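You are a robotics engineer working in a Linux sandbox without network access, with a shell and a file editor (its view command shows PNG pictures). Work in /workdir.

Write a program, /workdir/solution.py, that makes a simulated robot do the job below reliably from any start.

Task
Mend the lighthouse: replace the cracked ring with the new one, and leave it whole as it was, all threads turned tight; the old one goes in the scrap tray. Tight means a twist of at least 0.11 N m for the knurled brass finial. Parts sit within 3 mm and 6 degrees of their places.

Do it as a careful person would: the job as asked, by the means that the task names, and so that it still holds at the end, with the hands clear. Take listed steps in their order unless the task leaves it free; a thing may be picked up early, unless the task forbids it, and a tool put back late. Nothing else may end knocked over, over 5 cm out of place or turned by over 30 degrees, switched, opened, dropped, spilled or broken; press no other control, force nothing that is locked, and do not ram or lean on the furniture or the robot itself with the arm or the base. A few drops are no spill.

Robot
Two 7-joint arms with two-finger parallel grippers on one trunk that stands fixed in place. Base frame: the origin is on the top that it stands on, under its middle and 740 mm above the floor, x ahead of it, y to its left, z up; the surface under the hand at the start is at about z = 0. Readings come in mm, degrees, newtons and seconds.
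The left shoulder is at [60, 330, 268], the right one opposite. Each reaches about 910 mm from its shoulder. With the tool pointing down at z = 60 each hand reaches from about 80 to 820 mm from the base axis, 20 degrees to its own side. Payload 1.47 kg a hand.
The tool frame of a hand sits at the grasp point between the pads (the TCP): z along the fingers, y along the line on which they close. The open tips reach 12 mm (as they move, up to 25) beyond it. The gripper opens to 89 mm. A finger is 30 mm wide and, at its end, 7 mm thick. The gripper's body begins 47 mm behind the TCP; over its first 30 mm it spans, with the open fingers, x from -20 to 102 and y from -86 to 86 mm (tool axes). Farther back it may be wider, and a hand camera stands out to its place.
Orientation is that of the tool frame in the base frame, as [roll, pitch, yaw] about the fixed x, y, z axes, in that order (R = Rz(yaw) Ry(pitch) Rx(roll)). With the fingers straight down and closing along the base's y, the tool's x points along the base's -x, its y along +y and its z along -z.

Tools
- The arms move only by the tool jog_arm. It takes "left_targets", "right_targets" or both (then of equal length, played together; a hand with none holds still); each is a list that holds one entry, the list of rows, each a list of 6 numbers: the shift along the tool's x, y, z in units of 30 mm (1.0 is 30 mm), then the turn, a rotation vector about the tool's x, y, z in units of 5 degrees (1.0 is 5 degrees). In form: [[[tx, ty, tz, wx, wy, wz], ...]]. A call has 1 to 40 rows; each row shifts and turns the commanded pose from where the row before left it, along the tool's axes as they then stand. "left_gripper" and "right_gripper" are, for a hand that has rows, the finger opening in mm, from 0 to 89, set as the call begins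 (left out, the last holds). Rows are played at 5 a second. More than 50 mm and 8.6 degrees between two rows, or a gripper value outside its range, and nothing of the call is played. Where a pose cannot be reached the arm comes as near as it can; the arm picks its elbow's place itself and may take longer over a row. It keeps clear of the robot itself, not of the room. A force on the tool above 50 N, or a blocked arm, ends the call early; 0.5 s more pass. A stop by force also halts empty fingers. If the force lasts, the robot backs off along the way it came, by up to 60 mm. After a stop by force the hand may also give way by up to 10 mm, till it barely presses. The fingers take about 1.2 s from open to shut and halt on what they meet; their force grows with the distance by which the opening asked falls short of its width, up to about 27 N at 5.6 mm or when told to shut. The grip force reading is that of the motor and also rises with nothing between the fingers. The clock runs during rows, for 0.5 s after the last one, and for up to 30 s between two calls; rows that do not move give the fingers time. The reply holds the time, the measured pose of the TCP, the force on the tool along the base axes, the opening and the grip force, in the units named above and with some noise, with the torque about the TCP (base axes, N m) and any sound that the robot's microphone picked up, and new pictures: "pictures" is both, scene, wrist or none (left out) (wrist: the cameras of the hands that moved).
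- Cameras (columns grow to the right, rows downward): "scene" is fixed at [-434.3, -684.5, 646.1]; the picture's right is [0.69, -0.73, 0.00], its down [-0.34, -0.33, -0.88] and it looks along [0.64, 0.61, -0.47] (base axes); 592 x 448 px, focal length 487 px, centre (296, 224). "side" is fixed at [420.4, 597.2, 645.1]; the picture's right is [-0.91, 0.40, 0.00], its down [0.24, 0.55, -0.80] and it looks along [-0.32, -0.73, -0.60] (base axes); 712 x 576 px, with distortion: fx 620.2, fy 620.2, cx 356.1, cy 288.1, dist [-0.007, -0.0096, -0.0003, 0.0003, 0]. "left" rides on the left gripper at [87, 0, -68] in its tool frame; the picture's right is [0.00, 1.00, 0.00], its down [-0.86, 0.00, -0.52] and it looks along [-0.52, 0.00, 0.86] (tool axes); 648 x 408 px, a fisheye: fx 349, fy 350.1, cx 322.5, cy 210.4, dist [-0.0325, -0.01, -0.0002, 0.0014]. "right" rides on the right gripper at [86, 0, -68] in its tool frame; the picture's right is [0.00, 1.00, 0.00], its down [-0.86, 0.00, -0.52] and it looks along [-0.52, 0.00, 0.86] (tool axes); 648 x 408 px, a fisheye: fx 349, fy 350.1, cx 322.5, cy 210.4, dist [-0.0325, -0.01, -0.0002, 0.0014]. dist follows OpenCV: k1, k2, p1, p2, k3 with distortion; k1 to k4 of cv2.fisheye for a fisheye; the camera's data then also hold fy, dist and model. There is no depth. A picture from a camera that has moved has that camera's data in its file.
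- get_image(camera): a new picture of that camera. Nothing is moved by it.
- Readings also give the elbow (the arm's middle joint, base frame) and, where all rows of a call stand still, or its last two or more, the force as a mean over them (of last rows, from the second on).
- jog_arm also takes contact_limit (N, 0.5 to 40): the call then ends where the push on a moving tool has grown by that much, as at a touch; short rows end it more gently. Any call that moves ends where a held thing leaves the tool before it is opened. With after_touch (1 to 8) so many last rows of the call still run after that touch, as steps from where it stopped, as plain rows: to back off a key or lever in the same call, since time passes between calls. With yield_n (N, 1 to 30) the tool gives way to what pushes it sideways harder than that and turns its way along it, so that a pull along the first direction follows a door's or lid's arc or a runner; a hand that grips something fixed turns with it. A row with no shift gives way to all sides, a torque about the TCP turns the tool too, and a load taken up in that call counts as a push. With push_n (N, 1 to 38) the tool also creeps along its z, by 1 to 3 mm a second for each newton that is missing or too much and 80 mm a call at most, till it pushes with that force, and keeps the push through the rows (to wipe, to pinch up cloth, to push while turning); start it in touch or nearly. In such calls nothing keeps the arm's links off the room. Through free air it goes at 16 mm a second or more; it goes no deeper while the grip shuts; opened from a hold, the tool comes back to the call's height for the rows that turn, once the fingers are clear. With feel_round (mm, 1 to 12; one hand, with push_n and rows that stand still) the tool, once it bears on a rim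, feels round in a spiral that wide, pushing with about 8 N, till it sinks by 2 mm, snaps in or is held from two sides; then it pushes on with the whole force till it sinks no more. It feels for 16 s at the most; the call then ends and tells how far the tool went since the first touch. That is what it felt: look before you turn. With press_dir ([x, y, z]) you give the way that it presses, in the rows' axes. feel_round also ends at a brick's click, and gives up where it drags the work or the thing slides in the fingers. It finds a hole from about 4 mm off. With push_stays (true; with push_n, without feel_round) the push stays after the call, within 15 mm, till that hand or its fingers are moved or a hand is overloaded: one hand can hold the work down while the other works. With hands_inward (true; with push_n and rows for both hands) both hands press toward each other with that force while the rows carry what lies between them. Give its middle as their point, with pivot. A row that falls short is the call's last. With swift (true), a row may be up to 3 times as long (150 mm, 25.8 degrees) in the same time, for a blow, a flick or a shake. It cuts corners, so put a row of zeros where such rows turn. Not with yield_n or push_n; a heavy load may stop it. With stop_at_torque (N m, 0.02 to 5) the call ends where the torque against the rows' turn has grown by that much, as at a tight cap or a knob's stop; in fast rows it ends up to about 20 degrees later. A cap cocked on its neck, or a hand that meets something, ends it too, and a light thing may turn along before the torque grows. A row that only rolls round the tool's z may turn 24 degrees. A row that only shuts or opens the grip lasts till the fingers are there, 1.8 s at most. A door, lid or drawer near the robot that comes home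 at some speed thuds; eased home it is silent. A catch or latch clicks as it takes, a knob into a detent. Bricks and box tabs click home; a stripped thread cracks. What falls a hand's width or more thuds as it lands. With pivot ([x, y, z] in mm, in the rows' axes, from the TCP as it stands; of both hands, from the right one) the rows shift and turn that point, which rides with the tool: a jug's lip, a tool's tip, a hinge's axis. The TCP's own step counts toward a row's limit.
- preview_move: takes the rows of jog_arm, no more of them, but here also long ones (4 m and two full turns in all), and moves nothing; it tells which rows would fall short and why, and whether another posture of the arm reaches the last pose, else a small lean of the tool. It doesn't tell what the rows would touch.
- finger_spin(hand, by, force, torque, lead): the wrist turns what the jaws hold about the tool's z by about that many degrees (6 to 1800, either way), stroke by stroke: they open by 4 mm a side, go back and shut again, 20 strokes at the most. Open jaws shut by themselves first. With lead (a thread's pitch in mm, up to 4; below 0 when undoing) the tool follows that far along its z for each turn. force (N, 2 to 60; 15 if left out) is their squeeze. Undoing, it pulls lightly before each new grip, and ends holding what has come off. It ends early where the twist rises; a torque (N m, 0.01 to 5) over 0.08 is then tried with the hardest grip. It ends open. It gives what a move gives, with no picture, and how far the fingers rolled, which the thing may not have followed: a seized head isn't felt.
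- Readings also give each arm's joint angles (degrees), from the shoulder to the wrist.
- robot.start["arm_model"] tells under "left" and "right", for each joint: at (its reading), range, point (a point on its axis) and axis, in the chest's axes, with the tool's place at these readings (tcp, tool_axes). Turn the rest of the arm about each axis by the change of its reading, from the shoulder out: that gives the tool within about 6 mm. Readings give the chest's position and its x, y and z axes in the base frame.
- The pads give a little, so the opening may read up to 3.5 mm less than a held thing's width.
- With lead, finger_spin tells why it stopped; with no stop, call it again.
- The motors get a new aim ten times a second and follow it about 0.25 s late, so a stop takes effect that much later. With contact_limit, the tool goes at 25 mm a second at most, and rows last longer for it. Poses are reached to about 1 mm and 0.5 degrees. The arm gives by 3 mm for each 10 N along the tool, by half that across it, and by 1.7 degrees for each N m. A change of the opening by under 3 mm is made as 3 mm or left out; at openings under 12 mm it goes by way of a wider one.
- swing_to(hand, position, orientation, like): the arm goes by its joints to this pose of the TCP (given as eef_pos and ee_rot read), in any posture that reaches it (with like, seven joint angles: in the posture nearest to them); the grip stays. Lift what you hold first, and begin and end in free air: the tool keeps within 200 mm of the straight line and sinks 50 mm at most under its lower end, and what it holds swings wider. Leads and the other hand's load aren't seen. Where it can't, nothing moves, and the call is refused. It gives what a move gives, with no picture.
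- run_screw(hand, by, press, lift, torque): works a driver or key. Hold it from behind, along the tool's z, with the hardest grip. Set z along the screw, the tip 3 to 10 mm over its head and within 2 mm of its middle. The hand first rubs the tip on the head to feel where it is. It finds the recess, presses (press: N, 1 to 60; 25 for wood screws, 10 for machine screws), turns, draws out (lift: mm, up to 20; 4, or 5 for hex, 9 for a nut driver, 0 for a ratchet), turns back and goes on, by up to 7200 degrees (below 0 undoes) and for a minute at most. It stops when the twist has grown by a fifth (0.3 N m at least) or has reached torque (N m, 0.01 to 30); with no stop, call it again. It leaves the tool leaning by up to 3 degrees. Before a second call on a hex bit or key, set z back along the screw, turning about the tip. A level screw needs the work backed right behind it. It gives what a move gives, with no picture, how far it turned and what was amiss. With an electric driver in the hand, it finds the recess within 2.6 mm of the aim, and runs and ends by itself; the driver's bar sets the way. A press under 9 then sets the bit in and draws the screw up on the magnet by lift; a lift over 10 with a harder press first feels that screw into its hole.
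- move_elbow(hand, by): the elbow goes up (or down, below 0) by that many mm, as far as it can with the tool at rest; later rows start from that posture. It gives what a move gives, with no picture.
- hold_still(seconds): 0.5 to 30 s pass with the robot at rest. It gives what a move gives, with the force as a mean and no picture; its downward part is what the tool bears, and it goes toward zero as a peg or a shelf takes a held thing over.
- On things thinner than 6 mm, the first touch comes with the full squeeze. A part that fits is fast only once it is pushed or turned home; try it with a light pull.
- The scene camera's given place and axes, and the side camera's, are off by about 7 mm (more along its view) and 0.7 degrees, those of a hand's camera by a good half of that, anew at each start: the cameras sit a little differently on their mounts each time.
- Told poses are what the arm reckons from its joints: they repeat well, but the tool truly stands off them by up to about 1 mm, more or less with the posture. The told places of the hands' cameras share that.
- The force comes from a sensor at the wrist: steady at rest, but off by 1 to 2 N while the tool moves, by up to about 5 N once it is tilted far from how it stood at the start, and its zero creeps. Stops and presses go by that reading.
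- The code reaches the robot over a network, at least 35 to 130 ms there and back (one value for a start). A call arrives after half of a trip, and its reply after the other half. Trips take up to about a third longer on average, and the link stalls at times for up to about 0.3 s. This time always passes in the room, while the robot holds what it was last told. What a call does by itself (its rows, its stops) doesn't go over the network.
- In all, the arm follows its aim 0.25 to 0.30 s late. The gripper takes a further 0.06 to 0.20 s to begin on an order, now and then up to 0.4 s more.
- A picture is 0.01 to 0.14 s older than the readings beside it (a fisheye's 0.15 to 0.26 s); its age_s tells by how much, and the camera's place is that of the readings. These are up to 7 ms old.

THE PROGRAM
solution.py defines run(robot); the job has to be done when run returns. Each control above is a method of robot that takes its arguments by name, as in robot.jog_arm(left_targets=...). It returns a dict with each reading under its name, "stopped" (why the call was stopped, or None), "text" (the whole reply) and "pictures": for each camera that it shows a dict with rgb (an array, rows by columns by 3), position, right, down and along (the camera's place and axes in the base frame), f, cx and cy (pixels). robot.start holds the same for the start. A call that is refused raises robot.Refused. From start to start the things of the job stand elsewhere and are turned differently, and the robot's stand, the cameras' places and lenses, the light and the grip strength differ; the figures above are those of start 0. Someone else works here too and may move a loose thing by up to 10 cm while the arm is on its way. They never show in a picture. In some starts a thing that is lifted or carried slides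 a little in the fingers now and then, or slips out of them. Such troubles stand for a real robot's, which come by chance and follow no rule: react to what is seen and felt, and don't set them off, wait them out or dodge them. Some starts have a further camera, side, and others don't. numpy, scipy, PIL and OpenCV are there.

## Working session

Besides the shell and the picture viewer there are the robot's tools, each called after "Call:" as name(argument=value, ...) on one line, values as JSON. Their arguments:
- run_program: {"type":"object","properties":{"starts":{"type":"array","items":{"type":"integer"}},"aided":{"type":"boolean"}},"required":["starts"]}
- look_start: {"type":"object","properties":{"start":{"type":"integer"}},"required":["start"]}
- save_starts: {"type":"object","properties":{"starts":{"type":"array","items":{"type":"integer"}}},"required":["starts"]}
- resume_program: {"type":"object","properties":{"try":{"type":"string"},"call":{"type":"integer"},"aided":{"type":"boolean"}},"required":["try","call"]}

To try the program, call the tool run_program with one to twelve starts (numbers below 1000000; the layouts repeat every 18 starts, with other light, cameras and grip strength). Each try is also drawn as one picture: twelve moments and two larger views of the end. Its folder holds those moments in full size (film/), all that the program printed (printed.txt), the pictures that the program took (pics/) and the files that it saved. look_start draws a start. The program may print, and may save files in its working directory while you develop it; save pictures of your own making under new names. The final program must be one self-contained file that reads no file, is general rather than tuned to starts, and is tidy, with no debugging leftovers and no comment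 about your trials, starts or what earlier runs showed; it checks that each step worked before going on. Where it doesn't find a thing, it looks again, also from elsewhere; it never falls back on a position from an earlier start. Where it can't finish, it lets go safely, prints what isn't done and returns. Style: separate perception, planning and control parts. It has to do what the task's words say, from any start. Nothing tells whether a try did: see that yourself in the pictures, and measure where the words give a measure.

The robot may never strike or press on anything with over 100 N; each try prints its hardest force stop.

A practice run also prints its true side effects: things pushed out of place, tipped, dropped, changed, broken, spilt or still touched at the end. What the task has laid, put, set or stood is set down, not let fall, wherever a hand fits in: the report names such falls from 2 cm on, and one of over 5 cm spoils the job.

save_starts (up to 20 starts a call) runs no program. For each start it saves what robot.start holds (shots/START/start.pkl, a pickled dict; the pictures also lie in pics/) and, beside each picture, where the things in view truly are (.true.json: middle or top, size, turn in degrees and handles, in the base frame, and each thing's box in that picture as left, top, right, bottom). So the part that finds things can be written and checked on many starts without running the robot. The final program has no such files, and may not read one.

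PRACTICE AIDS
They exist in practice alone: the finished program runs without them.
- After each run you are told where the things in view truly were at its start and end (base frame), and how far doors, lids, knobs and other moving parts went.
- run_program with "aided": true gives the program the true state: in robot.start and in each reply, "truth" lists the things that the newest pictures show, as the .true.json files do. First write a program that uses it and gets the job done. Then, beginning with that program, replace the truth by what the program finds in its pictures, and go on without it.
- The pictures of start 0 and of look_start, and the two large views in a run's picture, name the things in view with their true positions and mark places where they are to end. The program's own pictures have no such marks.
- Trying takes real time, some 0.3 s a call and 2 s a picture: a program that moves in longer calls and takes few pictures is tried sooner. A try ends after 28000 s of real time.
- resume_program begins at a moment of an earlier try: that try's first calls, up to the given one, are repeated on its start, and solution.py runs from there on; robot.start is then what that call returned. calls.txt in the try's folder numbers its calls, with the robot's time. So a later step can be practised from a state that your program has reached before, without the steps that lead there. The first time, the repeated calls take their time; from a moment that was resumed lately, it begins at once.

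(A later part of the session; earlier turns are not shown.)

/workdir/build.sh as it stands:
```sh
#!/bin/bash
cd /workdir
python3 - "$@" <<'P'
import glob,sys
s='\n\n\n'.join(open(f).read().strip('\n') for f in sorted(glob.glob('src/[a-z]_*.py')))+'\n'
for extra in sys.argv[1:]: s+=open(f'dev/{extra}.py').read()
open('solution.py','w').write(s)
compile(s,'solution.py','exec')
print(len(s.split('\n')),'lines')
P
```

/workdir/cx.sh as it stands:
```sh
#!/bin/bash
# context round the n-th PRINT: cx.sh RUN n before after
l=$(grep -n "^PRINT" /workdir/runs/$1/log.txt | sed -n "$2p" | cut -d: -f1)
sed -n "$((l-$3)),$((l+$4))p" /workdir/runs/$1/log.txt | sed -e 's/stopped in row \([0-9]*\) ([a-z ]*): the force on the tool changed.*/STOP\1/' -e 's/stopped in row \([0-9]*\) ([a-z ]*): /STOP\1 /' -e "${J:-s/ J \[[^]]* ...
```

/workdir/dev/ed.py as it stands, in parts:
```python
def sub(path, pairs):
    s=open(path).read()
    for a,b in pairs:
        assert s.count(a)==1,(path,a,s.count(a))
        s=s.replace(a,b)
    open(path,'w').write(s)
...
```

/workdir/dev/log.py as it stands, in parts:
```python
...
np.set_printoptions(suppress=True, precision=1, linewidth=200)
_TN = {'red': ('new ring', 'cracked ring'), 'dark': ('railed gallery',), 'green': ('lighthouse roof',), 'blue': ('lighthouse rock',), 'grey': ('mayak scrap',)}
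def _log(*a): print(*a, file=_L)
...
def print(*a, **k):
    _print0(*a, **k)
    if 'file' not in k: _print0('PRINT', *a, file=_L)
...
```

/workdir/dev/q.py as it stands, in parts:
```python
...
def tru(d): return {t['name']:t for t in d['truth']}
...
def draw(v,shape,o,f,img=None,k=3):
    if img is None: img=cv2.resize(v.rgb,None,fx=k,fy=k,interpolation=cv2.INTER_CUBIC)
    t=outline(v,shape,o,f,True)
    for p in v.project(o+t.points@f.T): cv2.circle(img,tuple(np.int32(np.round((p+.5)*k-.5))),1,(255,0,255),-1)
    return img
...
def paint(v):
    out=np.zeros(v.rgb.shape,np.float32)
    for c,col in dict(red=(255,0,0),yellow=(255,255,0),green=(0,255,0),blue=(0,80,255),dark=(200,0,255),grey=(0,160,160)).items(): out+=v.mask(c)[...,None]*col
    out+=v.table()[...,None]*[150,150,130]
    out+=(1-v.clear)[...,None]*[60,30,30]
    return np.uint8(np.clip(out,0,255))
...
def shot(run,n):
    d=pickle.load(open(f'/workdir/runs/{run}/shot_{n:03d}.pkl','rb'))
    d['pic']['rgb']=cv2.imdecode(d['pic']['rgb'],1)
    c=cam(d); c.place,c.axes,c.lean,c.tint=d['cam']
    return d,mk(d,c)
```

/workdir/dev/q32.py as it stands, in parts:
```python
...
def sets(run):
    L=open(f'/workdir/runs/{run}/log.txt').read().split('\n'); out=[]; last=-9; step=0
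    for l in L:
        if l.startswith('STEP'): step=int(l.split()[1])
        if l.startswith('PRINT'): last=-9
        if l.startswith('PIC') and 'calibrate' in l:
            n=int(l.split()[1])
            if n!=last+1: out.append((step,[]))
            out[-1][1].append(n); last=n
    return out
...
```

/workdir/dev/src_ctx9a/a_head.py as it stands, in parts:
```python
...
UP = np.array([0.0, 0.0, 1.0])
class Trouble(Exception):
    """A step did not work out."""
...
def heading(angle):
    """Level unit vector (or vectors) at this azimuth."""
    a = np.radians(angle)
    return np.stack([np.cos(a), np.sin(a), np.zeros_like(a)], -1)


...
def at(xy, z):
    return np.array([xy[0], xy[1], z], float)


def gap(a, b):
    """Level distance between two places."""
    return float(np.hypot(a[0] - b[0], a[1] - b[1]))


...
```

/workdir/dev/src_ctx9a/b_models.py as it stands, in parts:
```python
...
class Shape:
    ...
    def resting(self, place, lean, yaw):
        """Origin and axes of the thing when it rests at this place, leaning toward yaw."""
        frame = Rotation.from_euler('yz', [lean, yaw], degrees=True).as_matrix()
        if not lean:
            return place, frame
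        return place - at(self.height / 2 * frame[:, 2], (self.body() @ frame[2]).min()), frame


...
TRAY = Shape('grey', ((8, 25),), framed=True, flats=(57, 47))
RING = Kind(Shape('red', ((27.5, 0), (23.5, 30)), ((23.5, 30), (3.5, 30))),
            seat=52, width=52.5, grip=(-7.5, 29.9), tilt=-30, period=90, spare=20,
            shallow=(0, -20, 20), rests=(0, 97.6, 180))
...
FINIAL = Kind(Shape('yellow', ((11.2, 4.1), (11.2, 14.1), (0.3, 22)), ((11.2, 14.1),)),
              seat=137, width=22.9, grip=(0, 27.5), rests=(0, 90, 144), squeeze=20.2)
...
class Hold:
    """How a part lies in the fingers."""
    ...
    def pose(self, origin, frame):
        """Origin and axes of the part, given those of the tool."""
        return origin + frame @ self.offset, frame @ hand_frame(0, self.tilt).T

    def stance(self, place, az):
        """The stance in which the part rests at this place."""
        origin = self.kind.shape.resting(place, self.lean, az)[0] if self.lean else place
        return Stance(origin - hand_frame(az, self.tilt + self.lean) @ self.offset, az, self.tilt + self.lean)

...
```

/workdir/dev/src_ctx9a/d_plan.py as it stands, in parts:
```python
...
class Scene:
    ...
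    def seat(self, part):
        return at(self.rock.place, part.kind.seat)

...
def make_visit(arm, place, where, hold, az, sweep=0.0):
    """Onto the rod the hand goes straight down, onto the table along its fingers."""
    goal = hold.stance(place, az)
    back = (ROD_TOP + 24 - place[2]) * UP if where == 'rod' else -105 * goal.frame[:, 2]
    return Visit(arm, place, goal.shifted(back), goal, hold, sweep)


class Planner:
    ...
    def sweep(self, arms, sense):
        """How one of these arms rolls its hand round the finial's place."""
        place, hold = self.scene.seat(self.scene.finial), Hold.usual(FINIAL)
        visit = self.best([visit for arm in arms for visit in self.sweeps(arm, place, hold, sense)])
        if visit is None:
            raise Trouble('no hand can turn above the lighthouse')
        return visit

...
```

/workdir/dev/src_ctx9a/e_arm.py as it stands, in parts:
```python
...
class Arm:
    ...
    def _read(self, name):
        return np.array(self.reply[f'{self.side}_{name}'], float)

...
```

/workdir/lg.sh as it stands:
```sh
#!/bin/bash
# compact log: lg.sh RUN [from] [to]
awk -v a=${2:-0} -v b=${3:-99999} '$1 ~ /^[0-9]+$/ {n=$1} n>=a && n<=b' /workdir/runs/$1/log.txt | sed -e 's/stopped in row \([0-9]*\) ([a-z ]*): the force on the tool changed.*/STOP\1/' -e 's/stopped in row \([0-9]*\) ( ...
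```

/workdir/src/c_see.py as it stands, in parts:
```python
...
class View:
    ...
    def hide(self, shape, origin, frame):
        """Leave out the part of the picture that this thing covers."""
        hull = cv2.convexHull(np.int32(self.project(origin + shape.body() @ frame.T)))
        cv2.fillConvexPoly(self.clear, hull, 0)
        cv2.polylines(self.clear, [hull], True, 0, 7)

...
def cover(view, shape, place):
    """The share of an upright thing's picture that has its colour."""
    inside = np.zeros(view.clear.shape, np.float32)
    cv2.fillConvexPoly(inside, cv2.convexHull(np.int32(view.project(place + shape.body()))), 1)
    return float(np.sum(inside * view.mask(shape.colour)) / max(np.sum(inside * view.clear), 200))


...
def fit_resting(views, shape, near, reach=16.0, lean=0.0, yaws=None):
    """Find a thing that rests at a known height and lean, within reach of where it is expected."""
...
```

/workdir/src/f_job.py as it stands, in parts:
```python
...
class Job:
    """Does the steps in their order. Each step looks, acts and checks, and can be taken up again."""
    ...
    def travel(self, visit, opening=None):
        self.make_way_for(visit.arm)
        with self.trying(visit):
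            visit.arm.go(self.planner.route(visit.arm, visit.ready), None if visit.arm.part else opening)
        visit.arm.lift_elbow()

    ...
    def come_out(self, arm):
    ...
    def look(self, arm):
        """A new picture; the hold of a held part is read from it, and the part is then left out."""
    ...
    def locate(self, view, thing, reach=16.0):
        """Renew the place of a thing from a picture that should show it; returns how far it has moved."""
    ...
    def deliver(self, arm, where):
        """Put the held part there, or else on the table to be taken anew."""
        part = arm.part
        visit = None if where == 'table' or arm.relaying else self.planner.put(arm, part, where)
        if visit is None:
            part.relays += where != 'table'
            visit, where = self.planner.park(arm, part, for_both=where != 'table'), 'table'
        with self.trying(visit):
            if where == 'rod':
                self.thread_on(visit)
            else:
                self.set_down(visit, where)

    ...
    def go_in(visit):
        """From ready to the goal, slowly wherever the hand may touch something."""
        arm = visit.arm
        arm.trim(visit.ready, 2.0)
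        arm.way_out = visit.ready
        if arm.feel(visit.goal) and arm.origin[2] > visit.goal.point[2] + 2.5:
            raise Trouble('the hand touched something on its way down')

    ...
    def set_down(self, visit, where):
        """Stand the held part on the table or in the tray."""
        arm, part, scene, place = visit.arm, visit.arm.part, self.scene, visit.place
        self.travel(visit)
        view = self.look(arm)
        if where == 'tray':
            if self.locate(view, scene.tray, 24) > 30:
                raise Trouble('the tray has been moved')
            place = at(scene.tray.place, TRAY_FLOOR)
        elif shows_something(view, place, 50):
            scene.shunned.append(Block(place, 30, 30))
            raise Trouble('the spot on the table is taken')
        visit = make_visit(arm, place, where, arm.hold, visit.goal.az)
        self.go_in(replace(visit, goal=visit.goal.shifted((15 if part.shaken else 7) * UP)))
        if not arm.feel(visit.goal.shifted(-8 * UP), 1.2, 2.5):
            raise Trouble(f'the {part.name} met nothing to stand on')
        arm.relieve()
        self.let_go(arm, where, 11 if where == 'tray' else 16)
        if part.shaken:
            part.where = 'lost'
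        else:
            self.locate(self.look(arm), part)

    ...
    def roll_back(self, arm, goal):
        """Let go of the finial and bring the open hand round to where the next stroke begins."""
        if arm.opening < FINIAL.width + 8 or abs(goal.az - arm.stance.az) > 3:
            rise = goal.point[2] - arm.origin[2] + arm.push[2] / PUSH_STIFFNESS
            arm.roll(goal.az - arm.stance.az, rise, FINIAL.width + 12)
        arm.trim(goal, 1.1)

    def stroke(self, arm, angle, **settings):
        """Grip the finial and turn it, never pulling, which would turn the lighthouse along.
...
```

```bash
cd /workdir && W=150 ./cx.sh 036_start169 2 8 24; echo; W=150 ./cx.sh 036_start164 2 6 16; echo; grep -n "fit blue" runs/036_start168/log.txt | awk '{print $1,$(NF)}' | tr '\n' ' '; grep -n "^STEP" runs/036_start168/log.txt | cut -c1-40
```

```text
   onrod yellow [140.  -50.  136.6] 0.91 err [ 0.   0.  -0.4] tilt 0 yaw 81.0
PRINT The finial bore a twist of 0.15 N m.
STEP 12 check_scrap after call 376
   plan best<lookout<check_scrap 69 0.3s ['l [101. 191.] roll 0 tilt 0 sw 0.0 c 2.3+0.0'] 0
378 734.4 l go<travel [151.4,18.5,225.5] [-0.3,-73.3] F [0.1,0.0,-0.7] op 88.7 0.0 E [-67,77] 
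379 735.3 l lift_elbow<travel<check_scrap [151.3,18.5,225.5] [-0.3,-73.3] F [0.3,0.1,-0.6] op 88.7 0.1 E [-67,77] 
PIC 47 look<check_scrap
   fit grey [100.5 186.8   0. ] 0.53 moved 4.2 err [-0.5 -4.2  0. ] tilt None yaw -96.0
PRINT Trying again: the scrap tray is not where it was.
   plan best<lookout<check_scrap 69 0.2s ['l [101. 191.] roll 0 tilt 0 sw 0.0 c 2.3+0.0'] 0
383 738.6 l go<travel [151.4,18.4,225.4] [0.2,-73.8] F [0.2,-0.1,-0.5] op 88.7 0.1 E [-65,76] 
384 739.5 l lift_elbow<travel<check_scrap [151.4,18.4,225.5] [0.2,-73.8] F [0.2,-0.2,-0.6] op 88.7 0.0 E [-65,76] 
PIC 48 look<check_scrap
   fit grey [100.3 185.8   0. ] 0.53 moved 5.2 err [-0.7 -5.2  0. ] tilt None yaw -96.0
PRINT Trying again: the scrap tray is not where it was.
   plan best<lookout<check_scrap 69 0.3s ['l [101. 191.] roll 0 tilt 0 sw 0.0 c 2.3+0.0'] 0
388 742.8 l go<travel [151.2,18.5,224.4] [0.2,-73.8] F [0.0,-0.2,-0.7] op 88.7 0.0 E [-65,76] 
389 743.8 l lift_elbow<travel<check_scrap [151.2,18.5,224.4] [0.2,-73.8] F [0.4,-0.1,-0.6] op 88.7 0.1 E [-65,76] 
PIC 49 look<check_scrap
   fit grey [100.2 186.7   0. ] 0.54 moved 4.4 err [-0.8 -4.3  0. ] tilt None yaw -96.0
PRINT Trying again: the scrap tray is not where it was.
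   plan best<lookout<check_scrap 69 0.2s ['l [101. 191.] roll 0 tilt 0 sw 0.0 c 2.3+0.0'] 0
393 747.0 l go<travel [151.6,17.5,225.3] [-0.3,-73.3] F [0.1,-0.1,-0.8] op 88.7 0.0 E [-67,77] 
394 748.0 l lift_elbow<travel<check_scrap [151.6,17.5,225.3] [-0.3,-73.3] F [0.1,-0.1,-0.6] op 88.7 0.1 E [-67,77] 
PIC 50 look<check_scrap
   fit grey [100.1 187.2   0. ] 0.55 moved 3.9 err [-0.9 -3.8  0. ] tilt None yaw -96.0
PRINT Trying again: the scrap tray is not where it was.
   plan best<lookout<check_scrap 69 0.2s ['l [101. 191.] roll 0 tilt 0 sw 0.0 c 2.3+0.0'] 0
398 751.3 l go<travel [152.3,19.1,225.0] [0.2,-73.8] F [0.3,-0.1,-0.7] op 88.7 0.1 E [-66,76] 
399 752.2 l lift_elbow<travel<check_scrap [152.2,19.1,225.1] [0.2,-73.8] F [0.1,-0.1,-0.7] op 88.7 0.1 E [-66,76] 
PIC 51 look<check_scrap
   fit grey [ 99.3 178.3   0. ] 0.45 moved 12.8 err [ -1.7 -12.7   0. ] tilt None yaw -96.0
PRINT Trying again: the scrap tray is not where it was.

STEP 12 check_scrap after call 359
   plan best<lookout<check_scrap 88 0.6s ['r [ 109. -166.] roll 0 tilt 0 sw 0.0 c 2.3+0.0'] 0
361 675.3 r go<travel [159.5,8.1,225.1] [0.1,73.2] F [-0.1,0.0,0.3] op 88.8 0.1 E [-74,-41] 
362 676.2 r lift_elbow<travel<check_scrap [159.5,8.2,225.1] [0.1,73.2] F [-0.1,-0.1,0.3] op 88.8 0.0 E [-73,-41] 
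PIC 48 look<check_scrap
   fit grey [ 111.  -159.6    0. ] 0.55 moved 6.5 err [4.  6.4 0. ] tilt None yaw 65.0
PRINT Trying again: the scrap tray is not where it was.
   plan best<lookout<check_scrap 88 0.5s ['r [ 109. -166.] roll 0 tilt 0 sw 0.0 c 2.3+0.0'] 0
366 679.5 r go<travel [159.0,6.6,225.2] [0.1,73.7] F [-0.3,0.0,0.2] op 88.8 0.1 E [-74,-42] 
367 680.4 r lift_elbow<travel<check_scrap [159.1,6.6,225.2] [0.1,73.7] F [-0.4,0.1,0.2] op 88.8 0.1 E [-74,-42] 
PIC 49 look<check_scrap
   fit grey [ 111.7 -158.2    0. ] 0.56 moved 7.9 err [4.7 7.8 0. ] tilt None yaw 65.0
   fit red [ 107.8 -166.3    4. ] 0.84 moved 1.3 err [-0.2 -1.3  0. ] tilt 0 yaw -180.0
371 685.5 r go<rest [398.5,-360.6,399.4] [0.1,-4.9] F [-0.1,0.2,0.3] op 88.8 0.0 E [-76,-17] 
PRINT The lighthouse is mended.
PRINT calls 371 pics 50 real 933

6: -90.0 7: -90.0 12: -90.0 28: -90.0 49: -90.0 98: -90.0 122: -90.0 146: -90.0 169: -90.0 190: -90.0 301: -90.0 315: -90.0 333: -90.0 346: -90.0 364: -90.0 379: -90.0 398: -90.0 415: -90.0 431: -90.0 444: -90.0 486: -93.0 1:STEP 0 survey after call 0
29:STEP 1 bring finial table after call 
93:STEP 2 bring roof table after call 93
117:STEP 3 bring lantern table after cal
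141:STEP 4 bring gallery table after cal
163:STEP 5 bring cracked ring tray after
235:STEP 6 bring new ring rod after call
317:STEP 7 bring gallery rod after call 
348:STEP 8 bring lantern rod after call 
381:STEP 9 bring roof rod after call 375
417:STEP 10 bring finial rod after call 
440:STEP 11 tighten after call 431
489:STEP 12 check_scrap after call 476
```

```bash
cd /workdir && cat dev/q.py | head -60
```

```text
import sys,time; sys.path.insert(0,'/workdir')
import glob
for f in sorted(glob.glob('/workdir/src/[a-c]_*.py')): exec(open(f).read())
from tools import shots, truth, sheet, load
np.set_printoptions(suppress=True,precision=2,linewidth=200)
def cam(d): return Camera(d['pic'],*d['pose'])
def mk(d,c=None): return View(d['pic']['rgb'],c or cam(d),*d['pose'],d['opening'])
def tru(d): return {t['name']:t for t in d['truth']}
NAMES={'new ring':RING,'cracked ring':RING,'railed gallery':GALLERY,'lighthouse lantern':LANTERN,'lighthouse roof':ROOF,'knurled brass finial':FINIAL}
def draw(v,shape,o,f,img=None,k=3):
    if img is None: img=cv2.resize(v.rgb,None,fx=k,fy=k,interpolation=cv2.INTER_CUBIC)
    t=outline(v,shape,o,f,True)
    for p in v.project(o+t.points@f.T): cv2.circle(img,tuple(np.int32(np.round((p+.5)*k-.5))),1,(255,0,255),-1)
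    return img
def crop(v,img,P,w=110,k=3):
    x,y=np.int32(v.project(P)); img=cv2.copyMakeBorder(img,w*k,w*k,w*k,w*k,0)
    return img[y*k:(y+2*w)*k,x*k:(x+2*w)*k]
def paint(v):
    out=np.zeros(v.rgb.shape,np.float32)
    for c,col in dict(red=(255,0,0),yellow=(255,255,0),green=(0,255,0),blue=(0,80,255),dark=(200,0,255),grey=(0,160,160)).items(): out+=v.mask(c)[...,None]*col
    out+=v.table()[...,None]*[150,150,130]
    out+=(1-v.clear)[...,None]*[60,30,30]
    return np.uint8(np.clip(out,0,255))
import pickle
def shot(run,n):
    d=pickle.load(open(f'/workdir/runs/{run}/shot_{n:03d}.pkl','rb'))
    d['pic']['rgb']=cv2.imdecode(d['pic']['rgb'],1)
    c=cam(d); c.place,c.axes,c.lean,c.tint=d['cam']
    return d,mk(d,c)
```

```bash
cd /workdir && cat > dev/q40.py <<'EOF'
exec(open('/workdir/dev/q.py').read())
ims=[]
for run,n,P,yaw in (('036_start169',47,(101,191),-96),('036_start164',48,(107,-166),65)):
    d,v=shot(run,n); o,f=TRAY.resting(at(P,0),0,yaw)
    ims.append(np.hstack([draw(v,TRAY,o,f,k=1),paint(v)]))
cv2.imwrite('v/a.png',np.vstack(ims)[:,:,::-1])
EOF
python3 dev/q40.py; W=150 ./lg.sh 036_start168 431 476 | grep -v "^PIC\|plan" | tail -32
```

```text
447 877.6 l go<trim [238.7,250.5,163.0] [0.2,66.0] F [-0.4,-0.1,0.5] T 0.01 op 34.8 0.1 E [-245,-32] 
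448 883.5 l roll<stroke<tighten [239.0,250.5,162.7] [0.3,-114.3] F [2.6,2.5,0.2] T 0.03 op 22.8 28.2 E [-170,162] 
449 887.6 l roll<roll_back<tighten [238.1,249.9,163.7] [-0.3,66.1] F [-0.5,0.2,-0.2] T 0.02 op 34.8 0.1 E [-245,-32] 
450 891.8 l roll<stroke<tighten [238.8,250.0,163.2] [0.0,-113.8] F [-0.2,0.2,0.4] T 0.03 op 22.8 28.4 E [-170,162] 
451 895.5 l roll<roll_back<tighten [238.2,249.7,162.8] [-0.4,66.2] F [-0.2,0.2,0.6] T 0.02 op 34.8 0.0 E [-245,-31] 
452 896.8 l go<trim [238.9,250.3,163.9] [0.3,65.7] F [-0.5,0.1,0.3] T 0.02 op 34.8 0.1 E [-244,-31] 
453 902.2 l roll<stroke<tighten [238.6,249.7,163.0] [-0.5,-114.6] F [-4.2,-2.1,3.7] T 0.02 op 22.8 27.7 E [-171,163] 
454 906.3 l roll<roll_back<tighten [238.8,250.6,164.8] [0.3,66.7] F [-0.3,0.1,0.6] T 0.02 op 34.8 0.1 E [-245,-35] 
455 907.6 l go<trim [238.9,250.7,163.5] [-0.1,65.9] F [-0.5,0.1,0.7] T 0.02 op 34.8 0.0 E [-245,-33] 
456 912.3 l roll<stroke<tighten [238.4,249.7,162.8] [-0.1,-114.8] F [-5.1,-2.4,4.9] T 0.03 op 22.8 27.6 E [-170,161] 
457 916.4 l roll<roll_back<tighten [239.1,249.5,163.8] [-0.2,66.6] F [-0.6,-0.3,0.3] T 0.02 op 34.8 0.1 E [-245,-34] 
458 921.1 l roll<stroke<tighten [238.7,250.4,162.9] [-0.2,-113.4] F [-0.4,0.7,0.3] T 0.04 op 22.8 27.9 E [-172,160] 
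459 924.7 l roll<roll_back<tighten [239.0,250.8,163.7] [-0.2,65.8] F [-0.4,0.4,0.6] T 0.01 op 34.8 0.0 E [-244,-32] 
460 930.4 l roll<stroke<tighten [238.4,250.1,163.2] [0.0,-114.2] F [-3.1,-2.5,0.9] T 0.01 op 22.8 27.9 E [-170,161] 
461 934.1 l roll<roll_back<tighten [239.3,249.6,163.5] [-0.1,66.2] F [-0.8,0.0,0.1] T 0.02 op 34.8 0.1 E [-245,-31] 
462 938.7 l roll<stroke<tighten [238.7,250.5,162.5] [0.0,-113.8] F [-0.2,0.5,0.7] T -0.05 op 22.8 27.4 E [-172,161] STOP12 the torque grew by the amou
463 942.4 l roll<roll_back<wring [238.7,250.6,163.6] [0.0,66.1] F [-0.3,0.2,0.4] T 0.02 op 34.8 0.0 E [-247,-31] 
464 944.6 l roll<stroke<wring [238.7,250.6,163.5] [0.0,64.1] F [-0.9,0.5,0.6] T -0.06 op 22.8 28.5 E [-247,-30] STOP5 the torque grew by the amount as
465 946.7 l roll<roll_back<wring [238.7,250.6,163.4] [0.0,65.9] F [-0.5,-0.1,0.8] T 0.01 op 34.8 0.1 E [-246,-32] 
466 949.4 l roll<stroke<wring [238.7,250.6,163.4] [0.1,62.2] F [-0.5,1.0,0.5] T -0.05 op 22.8 28.2 E [-246,-27] STOP5 the torque grew by the amount as
467 951.4 l roll<roll_back<wring [238.6,250.6,162.8] [0.0,66.3] F [-0.3,0.2,0.4] T 0.02 op 34.8 0.0 E [-247,-31] 
468 954.5 l roll<stroke<wring [238.7,250.6,164.0] [0.1,61.4] F [-0.8,1.0,1.3] T -0.06 op 22.8 28.0 E [-245,-26] STOP6 the torque grew by the amount as
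469 956.6 l roll<roll_back<wring [238.7,250.5,163.9] [0.1,66.0] F [-0.4,0.3,0.7] T 0.01 op 34.8 0.1 E [-246,-32] 
470 959.3 l roll<stroke<wring [238.8,250.5,163.8] [0.2,61.4] F [0.4,-0.2,0.6] T -0.05 op 22.8 27.8 E [-244,-27] STOP6 the torque grew by the amount as
471 961.4 l roll<roll_back<wring [238.7,250.5,163.7] [0.2,66.1] F [-0.5,0.3,0.5] T 0.01 op 34.8 0.0 E [-244,-32] 
472 964.3 l roll<stroke<wring [238.8,250.6,163.1] [0.3,56.5] F [-0.5,0.2,0.9] T 0.12 op 22.8 28.1 E [-244,-19] 
473 965.8 l set_fingers<tighten [238.8,250.6,163.1] [0.3,56.5] F [-0.5,0.3,0.6] T 0.01 op 34.8 0.0 E [-244,-19] 
474 967.0 l go<come_out [239.8,250.2,198.1] [0.2,56.5] F [-0.4,0.2,0.6] T 0.0 op 34.8 0.0 E [-242,-25] 
   fit blue [238.6 250.2   0. ] 0.75 moved 1.2 err [-0.4  0.2  0. ] tilt 0 yaw -93.0
   onrod yellow [238.6 250.2 137. ] 0.93 err [-0.4  0.2 -0. ] tilt 0 yaw -95.0
PRINT The finial bore a twist of 0.15 N m.
STEP 12 check_scrap after call 476
```

View /workdir/v/a.png

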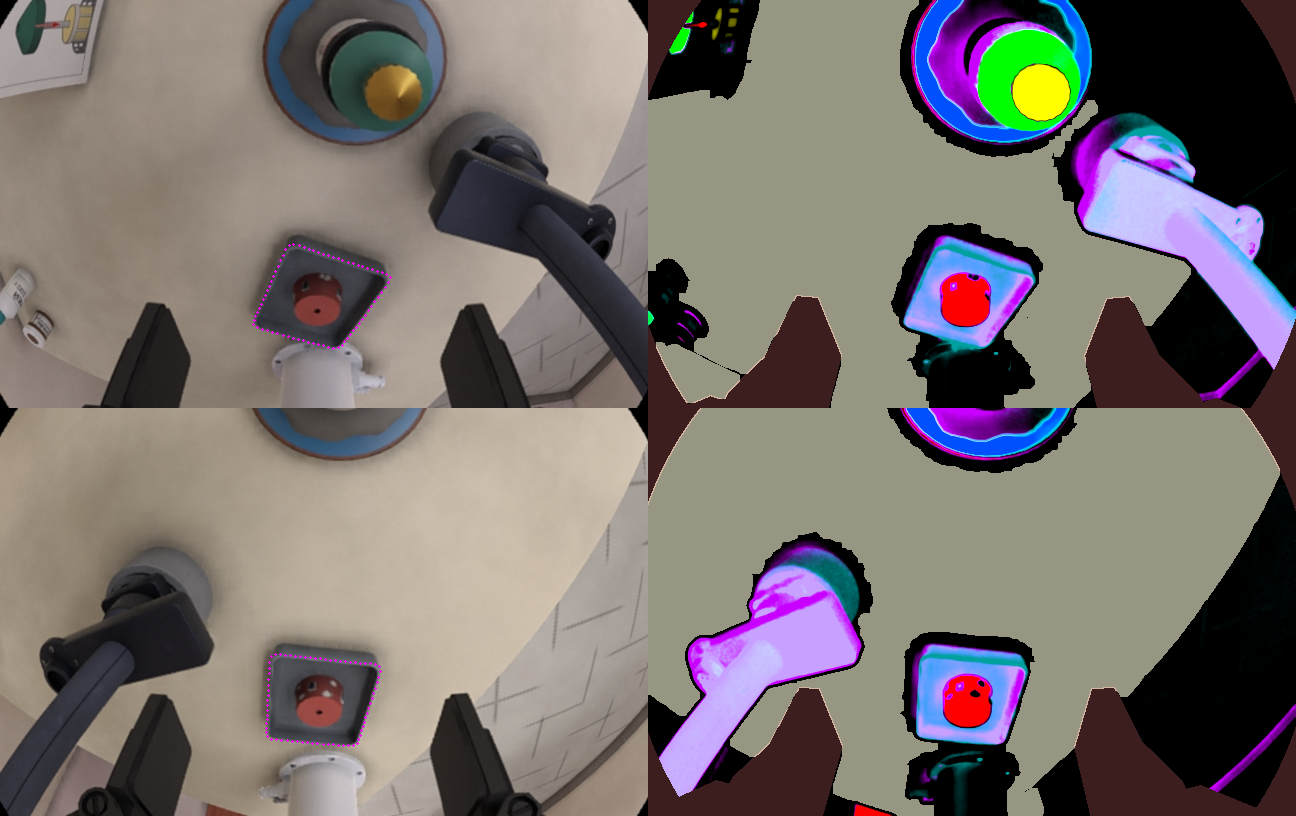

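```bash
cd /workdir && cat > dev/q41.py <<'EOF'
exec(open('/workdir/dev/q.py').read())
import re,os
from multiprocessing import Pool
cases=[]
for run in sorted(os.listdir('runs')):
    if run[:3] not in('036','030','029'): continue
    n=None
    for l in open(f'runs/{run}/log.txt'):
        if l.startswith('PIC'): n=int(l.split()[1]); tag=l.split()[2]
        elif 'fit grey' in l and ('check_scrap' in tag or 'set_down' in tag): cases.append((run,n,tag))
models={'rim':TRAY,'w8':replace(TRAY,profile=((8,0),(8,25))),'w5':replace(TRAY,profile=((5,0),(8,25))),'w2':replace(TRAY,profile=((2,0),(8,25))),'w8h':replace(TRAY,profile=((8,6),(8,25)))}
def one(c):
    d,v=shot(c[0],c[1]); t=tru(d).get('mayak scrap')
    if not t: return None
    if d['part']:
        h=Hold(RING,d['hold'][0],d['hold'][1]); v.hide(RING.shape,*h.pose(v.origin,v.frame))
    P=at(t['top'],0); out=[]
    for m in models.values():
        s=fit_resting([v],m,P+[2,-2,0],24,0,t['yaw']+3+np.arange(-0,1) if 0 else None); out.append((gap(s.place,P),s.score))
    return c,out
with Pool(2) as p: X=[x for x in p.map(one,cases) if x]
for tag in('check_scrap','set_down'):
    A=np.array([x[1] for x in X if tag in x[0][2]]); print(tag,len(A))
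    for k,m in enumerate(models): print('  ',m,'err',np.percentile(A[:,k,0],[50,90,100]),'score',np.percentile(A[:,k,1],[0,10,50]))
EOF
time python3 dev/q41.py
```

```text
check_scrap 41
   rim err [ 1.14  7.32 12.91] score [0.45 0.54 0.69]
   w8 err [ 8.59 13.88 20.34] score [0.4  0.47 0.56]
   w5 err [ 2.21  9.14 17.44] score [0.45 0.49 0.64]
   w2 err [ 1.16  6.24 14.36] score [0.47 0.52 0.75]
   w8h err [ 4.05  9.19 15.71] score [0.39 0.51 0.62]
set_down 35
   rim err [0.84 1.92 2.74] score [0.61 0.8  0.85]
   w8 err [0.74 1.95 2.76] score [0.61 0.8  0.85]
   w5 err [0.74 1.95 2.76] score [0.61 0.8  0.85]
   w2 err [0.74 1.95 2.76] score [0.61 0.8  0.85]
   w8h err [0.75 1.97 2.77] score [0.61 0.8  0.85]
real	0m38.869s
user	1m12.420s
sys	0m0.512s
```

```bash
cd /workdir && cat > dev/q42.py <<'EOF'
exec(open('/workdir/dev/q41.py').read().split('models=')[0])
out=[]
for c in cases:
    if 'check_scrap' not in c[2]: continue
    d,v=shot(c[0],c[1]); t=tru(d).get('mayak scrap')
    if t: P=at(t['top'],0); out.append([cover(v,TRAY,P)]+[max(cover(v,TRAY,P+r*heading(a)) for a in (0,90,180,270)) for r in (40,70,100)])
print(np.percentile(out,[0,10,50,90,100],axis=0))
EOF
python3 dev/q42.py
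```

```text
[[0.48 0.35 0.31 0.14]
 [0.52 0.39 0.32 0.16]
 [0.55 0.43 0.35 0.2 ]
 [0.59 0.46 0.4  0.27]
 [0.68 0.48 0.43 0.29]]
```

```bash
cd /workdir && python3 - <<'EOF'
import sys; sys.path.insert(0,'dev')
from ed import sub
sub('src/f_job.py', [("""            self.locate(view, scene.tray, 24)
            self.locate(view, scene.old, 24)
""", """            if min(cover(view, thing.shape, thing.place) for thing in (scene.tray, scene.old)) < 0.4:
                scene.tray.where = scene.old.where = 'lost'
                raise Trouble('the tray or the cracked ring has been moved')
""")])
EOF
cat > dev/q42.py <<'EOF'
exec(open('/workdir/dev/q41.py').read().split('models=')[0])
out=[]
for c in cases:
    if 'check_scrap' not in c[2]: continue
    d,v=shot(c[0],c[1]); t=tru(d).get('cracked ring')
    if t: out.append(cover(v,RING.shape,at(t['centre'],4)))
print(np.percentile(out,[0,10,50,90,100],axis=0),len(out))
EOF
python3 dev/q42.py; for r in runs/036*; do echo $r $(grep -c STOP $r/log.txt) $(grep -c "blocked" $r/log.txt) $(grep -c "preview no" $r/log.txt) $(grep -i -c "thud\|sound" $r/log.txt); done; python3 dev/sum.py 036 | tail -30
```

```text
[0.75 0.8  0.85 0.88 0.9 ] 41
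runs/036_start164 0 0 0 0
runs/036_start165 0 0 0 0
runs/036_start166 0 0 0 0
runs/036_start167 0 0 5 0
runs/036_start168 0 0 0 0
runs/036_start169 0 0 3 0
runs/036_start170 0 0 2 0
runs/036_start171 0 0 0 0
runs/036_start172 0 0 9 0
runs/036_start173 0 0 0 0
runs/036_start174 0 0 0 0
runs/036_start175 0 0 0 0
164 L 2 ['The finial bore a twist of 0.15 N m.', 'the scrap tray is not where it was.', 'The lighthouse is mended.', 'calls 371 pics 50 real 933'] 
165 L 3 ['The finial bore a twist of 0.15 N m.', 'The lighthouse is mended.', 'calls 374 pics 48 real 915'] 
166 L 4 ['the finial has left the fingers.', 'The finial bore a twist of 0.15 N m.', 'The lighthouse is mended.', 'calls 393 pics 49 real 1012'] 
167 L 5 ['the new ring has left the fingers.', 'The finial bore a twist of 0.15 N m.', 'The lighthouse is mended.', 'calls 458 pics 60 real 1176'] 
168 L 6 ['the new ring is not where it was.', 'The finial bore a twist of 0.15 N m.', 'The lighthouse is mended.', 'calls 482 pics 67 real 1226'] 
169 L 7 ['The finial bore a twist of 0.15 N m.', 'the scrap tray is not where it was.', 'the scrap tray is not where it was.', 'the scrap tray is not where it was.', 'the scrap tray is not where it was.', 'the scrap tray is not where it was.', 'the scrap tray is not where it was.', 'The lighthouse is mended.', 'calls 414 pics 54 real 1042'] 
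170 L 8 ['The finial bore a twist of 0.15 N m.', 'The lighthouse is mended.', 'calls 464 pics 64 real 1128'] 
171 L 9 ['The finial bore a twist of 0.15 N m.', 'The lighthouse is mended.', 'calls 387 pics 48 real 1010'] 
172 L 10 ['The finial bore a twist of 0.15 N m.', 'The lighthouse is mended.', 'calls 376 pics 46 real 996'] 
173 L 11 ['The finial bore a twist of 0.15 N m.', 'The lighthouse is mended.', 'calls 365 pics 48 real 954'] 
174 L 12 ['The finial bore a twist of 0.15 N m.', 'The lighthouse is mended.', 'calls 399 pics 52 real 1035'] 
175 L 13 ['The finial bore a twist of 0.15 N m.', 'The lighthouse is mended.', 'calls 368 pics 49 real 976'] 
```

```bash
cd /workdir && cat > dev/verify.py <<'EOF'


# ---------------- dev: probe the finial after the job ----------------
def _probe(self):
    scene = self.scene
    visit = self.planner.sweep([arm for arm in self.arms if arm.camera.calibrated], -1)
    arm = visit.arm
    self.travel(visit, FINIAL.width + 12)
    visit = make_visit(arm, scene.seat(scene.finial) - UP, 'rod', visit.hold, visit.goal.az, visit.sweep)
    self.go_in(visit)
    goal = replace(visit.goal, az=visit.goal.az - 40)
    def yaws():
        arm.look(); T = _S['truth']
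        return [T.get(n, {}).get('yaw') for n in ('knurled brass finial', 'lighthouse roof', 'lighthouse rock')]
    self.roll_back(arm, goal); print('probe start', yaws())
    for torque, sense in ((0.11, -1), (0.11, -1), (0.13, -1), (0.06, 1), (0.11, 1)):
        stopped = self.stroke(arm, sense * 15, step=1.0, stop_at_torque=torque); turned_by = arm.stance.az - goal.az
        force = arm._read('finger_force')
        self.roll_back(arm, goal)
        print('probe', 'tighten' if sense < 0 else 'undo', torque, 'stopped', stopped, f'hand turned {turned_by:.1f} grip {force}', yaws())
    self.come_out(arm)
_steps1 = Job.steps
def _steps2(self):
    yield from _steps1(self)
    yield (lambda: _probe(self),)
Job.steps = _steps2
EOF
./build.sh log verify; for r in runs/03[0-6]*; do echo $r $(grep "stroke<wring" $r/log.txt | tail -1 | sed 's/.* op \([0-9.]*\) \([0-9.]*\) .*/\2/'); done | sort -k2 -n | awk 'NF==2' | head -8
```

```text
2062 lines
runs/033_start147 24.5
runs/030_start146 25.9
runs/033_start146 26.0
runs/036_start166 26.1
runs/030_start138 26.8
runs/033_start150 26.8
runs/036_start167 26.8
runs/030_start133 27.4grep: runs/032_start132/log.txt: No such file or directory
```

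Call:
run_program(starts=[147,169,166,176], aided=true)

```text
start 147: the program ran to its end; ended at 775 s after 404 calls; force stops 0; side effects: none; picture: runs/037_start147/film.png
truly, at the start (base frame, mm): new ring middle [198.0, 76.0, 15.0], turned -116.0 degrees; railed gallery middle [240.0, -50.0, 92.0], turned -90.0 degrees; lighthouse lantern middle [240.0, -50.0, 103.0], turned -90.0 degrees; lighthouse roof middle [240.0, -50.0, 127.0], turned -90.0 degrees; knurled brass finial middle [240.0, -50.0, 148.0], turned -90.0 degrees; cracked ring middle [240.0, -50.0, 67.0], turned -90.0 degrees; mayak scrap top [194.0, 274.0, 4.0], turned -105.0 degrees; leaflet middle [468.0, -180.0, 133.0], turned -99.0 degrees; scrap tray middle [194.0, 274.0, 13.0], turned -105.0 degrees; glue bottle middle [645.0, 350.0, 60.0], turned -90.0 degrees; lighthouse rock middle [240.0, -50.0, 73.0], turned -90.0 degrees; paint pot middle [635.0, 450.0, 26.0], turned -60.0 degrees
truly, at the end (base frame, mm): new ring middle [243.0, -49.0, 67.0], turned 180.0 degrees; railed gallery middle [242.0, -50.0, 92.0], turned -91.0 degrees; lighthouse lantern middle [242.0, -50.0, 103.0], turned -91.0 degrees; lighthouse roof middle [241.0, -50.0, 127.0], turned -90.0 degrees; knurled brass finial middle [242.0, -49.0, 148.0], turned 58.0 degrees; cracked ring middle [194.0, 274.0, 19.0], turned 59.0 degrees; mayak scrap top [194.0, 274.0, 4.0], turned -105.0 degrees; leaflet middle [468.0, -180.0, 133.0], turned -99.0 degrees; glue bottle middle [645.0, 350.0, 60.0], turned -90.0 degrees
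The finial bore a twist of 0.125 N m.
probe start [55.0, -90.0, -91.0]
probe tighten 0.11 stopped True hand turned -1.5 grip 25.1 [55.0, -90.0, -91.0]
probe tighten 0.11 stopped True hand turned 0.1 grip 25.3 [56.0, -90.0, -91.0]
probe tighten 0.13 stopped True hand turned -6.3 grip 25.2 [56.0, -90.0, -91.0]
probe undo 0.06 stopped True hand turned 0.4 grip 25.0 [56.0, -90.0, -91.0]
probe undo 0.11 stopped True hand turned 0.7 grip 24.7 [58.0, -90.0, -91.0]
The lighthouse is mended.
calls 404 pics 54 real 1101

start 169: the program ran to its end; ended at 788 s after 416 calls; force stops 0; side effects: none; picture: runs/037_start169/film.png
truly, at the start (base frame, mm): new ring middle [232.0, 6.0, 15.0], turned -165.0 degrees; railed gallery middle [140.0, -50.0, 92.0], turned -90.0 degrees; lighthouse lantern middle [140.0, -50.0, 103.0], turned -90.0 degrees; lighthouse roof middle [140.0, -50.0, 127.0], turned -90.0 degrees; knurled brass finial middle [140.0, -50.0, 148.0], turned -90.0 degrees; cracked ring middle [140.0, -50.0, 67.0], turned -90.0 degrees; mayak scrap top [101.0, 191.0, 4.0], turned -96.0 degrees; leaflet middle [461.0, -195.0, 133.0], turned -94.0 degrees; glue bottle middle [545.0, 350.0, 60.0], turned -90.0 degrees; scrap tray middle [101.0, 191.0, 13.0], turned -96.0 degrees; lighthouse rock middle [140.0, -50.0, 73.0], turned -90.0 degrees
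truly, at the end (base frame, mm): new ring middle [141.0, -50.0, 67.0], turned 180.0 degrees; railed gallery middle [141.0, -50.0, 92.0], turned -90.0 degrees; lighthouse lantern middle [141.0, -50.0, 103.0], turned -89.0 degrees; lighthouse roof middle [140.0, -50.0, 127.0], turned -92.0 degrees; knurled brass finial middle [140.0, -50.0, 148.0], turned 50.0 degrees; cracked ring middle [101.0, 191.0, 19.0], turned -136.0 degrees; mayak scrap top [101.0, 191.0, 4.0], turned -96.0 degrees; leaflet middle [461.0, -195.0, 133.0], turned -94.0 degrees; glue bottle middle [545.0, 350.0, 60.0], turned -90.0 degrees; paint pot middle [535.0, 450.0, 26.0], turned -60.0 degrees
The finial bore a twist of 0.15 N m.
probe start [48.0, -92.0, -90.0]
probe tighten 0.11 stopped True hand turned -0.6 grip 27.8 [48.0, -92.0, -90.0]
probe tighten 0.11 stopped True hand turned -0.0 grip 28.3 [48.0, -92.0, -90.0]
probe tighten 0.13 stopped True hand turned -0.1 grip 27.9 [48.0, -92.0, -90.0]
probe undo 0.06 stopped True hand turned 0.7 grip 28.2 [49.0, -92.0, -90.0]
probe undo 0.11 stopped True hand turned 0.8 grip 27.8 [50.0, -92.0, -90.0]
The lighthouse is mended.
calls 416 pics 54 real 1107

start 166: the program ran to its end; ended at 804 s after 435 calls; force stops 0; side effects: none; picture: runs/037_start166/film.png
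truly, at the start (base frame, mm): new ring middle [293.0, 54.0, 15.0], turned -179.0 degrees; railed gallery middle [240.0, -50.0, 92.0], turned -90.0 degrees; lighthouse lantern middle [240.0, -50.0, 103.0], turned -90.0 degrees; lighthouse roof middle [240.0, -50.0, 127.0], turned -90.0 degrees; knurled brass finial middle [240.0, -50.0, 148.0], turned -90.0 degrees; cracked ring middle [240.0, -50.0, 67.0], turned -90.0 degrees; mayak scrap top [154.0, 159.0, 4.0], turned -113.0 degrees; leaflet middle [508.0, -346.0, 133.0], turned -77.0 degrees; lighthouse rock middle [240.0, -50.0, 73.0], turned -90.0 degrees; scrap tray middle [154.0, 159.0, 13.0], turned -113.0 degrees
truly, at the end (base frame, mm): new ring middle [239.0, -50.0, 67.0], turned 89.0 degrees; railed gallery middle [240.0, -51.0, 92.0], turned -90.0 degrees; lighthouse lantern middle [240.0, -50.0, 103.0], turned -90.0 degrees; lighthouse roof middle [240.0, -51.0, 127.0], turned -96.0 degrees; knurled brass finial middle [240.0, -50.0, 148.0], turned -91.0 degrees; cracked ring middle [154.0, 159.0, 19.0], turned -178.0 degrees; mayak scrap top [154.0, 159.0, 4.0], turned -113.0 degrees; leaflet middle [508.0, -346.0, 133.0], turned -77.0 degrees; glue bottle middle [645.0, 350.0, 60.0], turned -90.0 degrees
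Trying again: the new ring has left the fingers.
The finial bore a twist of 0.15 N m.
probe start [-94.0, -96.0, -90.0]
probe tighten 0.11 stopped True hand turned -0.7 grip 26.3 [-93.0, -96.0, -90.0]
probe tighten 0.11 stopped True hand turned -0.3 grip 25.6 [-93.0, -96.0, -90.0]
probe tighten 0.13 stopped True hand turned -0.6 grip 25.9 [-92.0, -96.0, -90.0]
probe undo 0.06 stopped True hand turned 0.6 grip 26.0 [-92.0, -96.0, -90.0]
probe undo 0.11 stopped True hand turned 0.1 grip 26.1 [-91.0, -96.0, -90.0]
The lighthouse is mended.
calls 435 pics 61 real 1088

start 176: the program ran to its end; ended at 782 s after 416 calls; force stops 0; side effects: none; picture: runs/037_start176/film.png
truly, at the start (base frame, mm): new ring middle [126.0, 61.0, 15.0], turned -158.0 degrees; railed gallery middle [190.0, -100.0, 92.0], turned -90.0 degrees; lighthouse lantern middle [190.0, -100.0, 103.0], turned -90.0 degrees; lighthouse roof middle [190.0, -100.0, 127.0], turned -90.0 degrees; knurled brass finial middle [190.0, -100.0, 148.0], turned -90.0 degrees; cracked ring middle [190.0, -100.0, 67.0], turned -90.0 degrees; mayak scrap top [317.0, 170.0, 4.0], turned -53.0 degrees; leaflet middle [490.0, -311.0, 133.0], turned -108.0 degrees; scrap tray middle [317.0, 170.0, 13.0], turned -53.0 degrees; lighthouse rock middle [190.0, -100.0, 73.0], turned -90.0 degrees
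truly, at the end (base frame, mm): new ring middle [189.0, -99.0, 67.0], turned -90.0 degrees; railed gallery middle [190.0, -100.0, 92.0], turned -91.0 degrees; lighthouse lantern middle [190.0, -100.0, 103.0], turned -86.0 degrees; lighthouse roof middle [189.0, -99.0, 127.0], turned -90.0 degrees; knurled brass finial middle [190.0, -100.0, 148.0], turned 83.0 degrees; cracked ring middle [317.0, 170.0, 19.0], turned 21.0 degrees; mayak scrap top [317.0, 170.0, 4.0], turned -53.0 degrees; leaflet middle [490.0, -311.0, 133.0], turned -108.0 degrees; glue bottle middle [595.0, 300.0, 60.0], turned -90.0 degrees; paint pot middle [585.0, 400.0, 26.0], turned -60.0 degrees; scrap tray middle [317.0, 170.0, 13.0], turned -53.0 degrees
The finial bore a twist of 0.15 N m.
probe start [81.0, -90.0, -90.0]
probe tighten 0.11 stopped True hand turned -0.5 grip 28.0 [81.0, -90.0, -90.0]
probe tighten 0.11 stopped True hand turned -0.2 grip 27.8 [81.0, -90.0, -90.0]
probe tighten 0.13 stopped True hand turned -0.3 grip 27.7 [82.0, -90.0, -90.0]
probe undo 0.06 stopped True hand turned 0.7 grip 27.9 [82.0, -90.0, -90.0]
probe undo 0.11 stopped True hand turned 0.2 grip 27.8 [83.0, -90.0, -90.0]
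The lighthouse is mended.
calls 416 pics 57 real 1066
```

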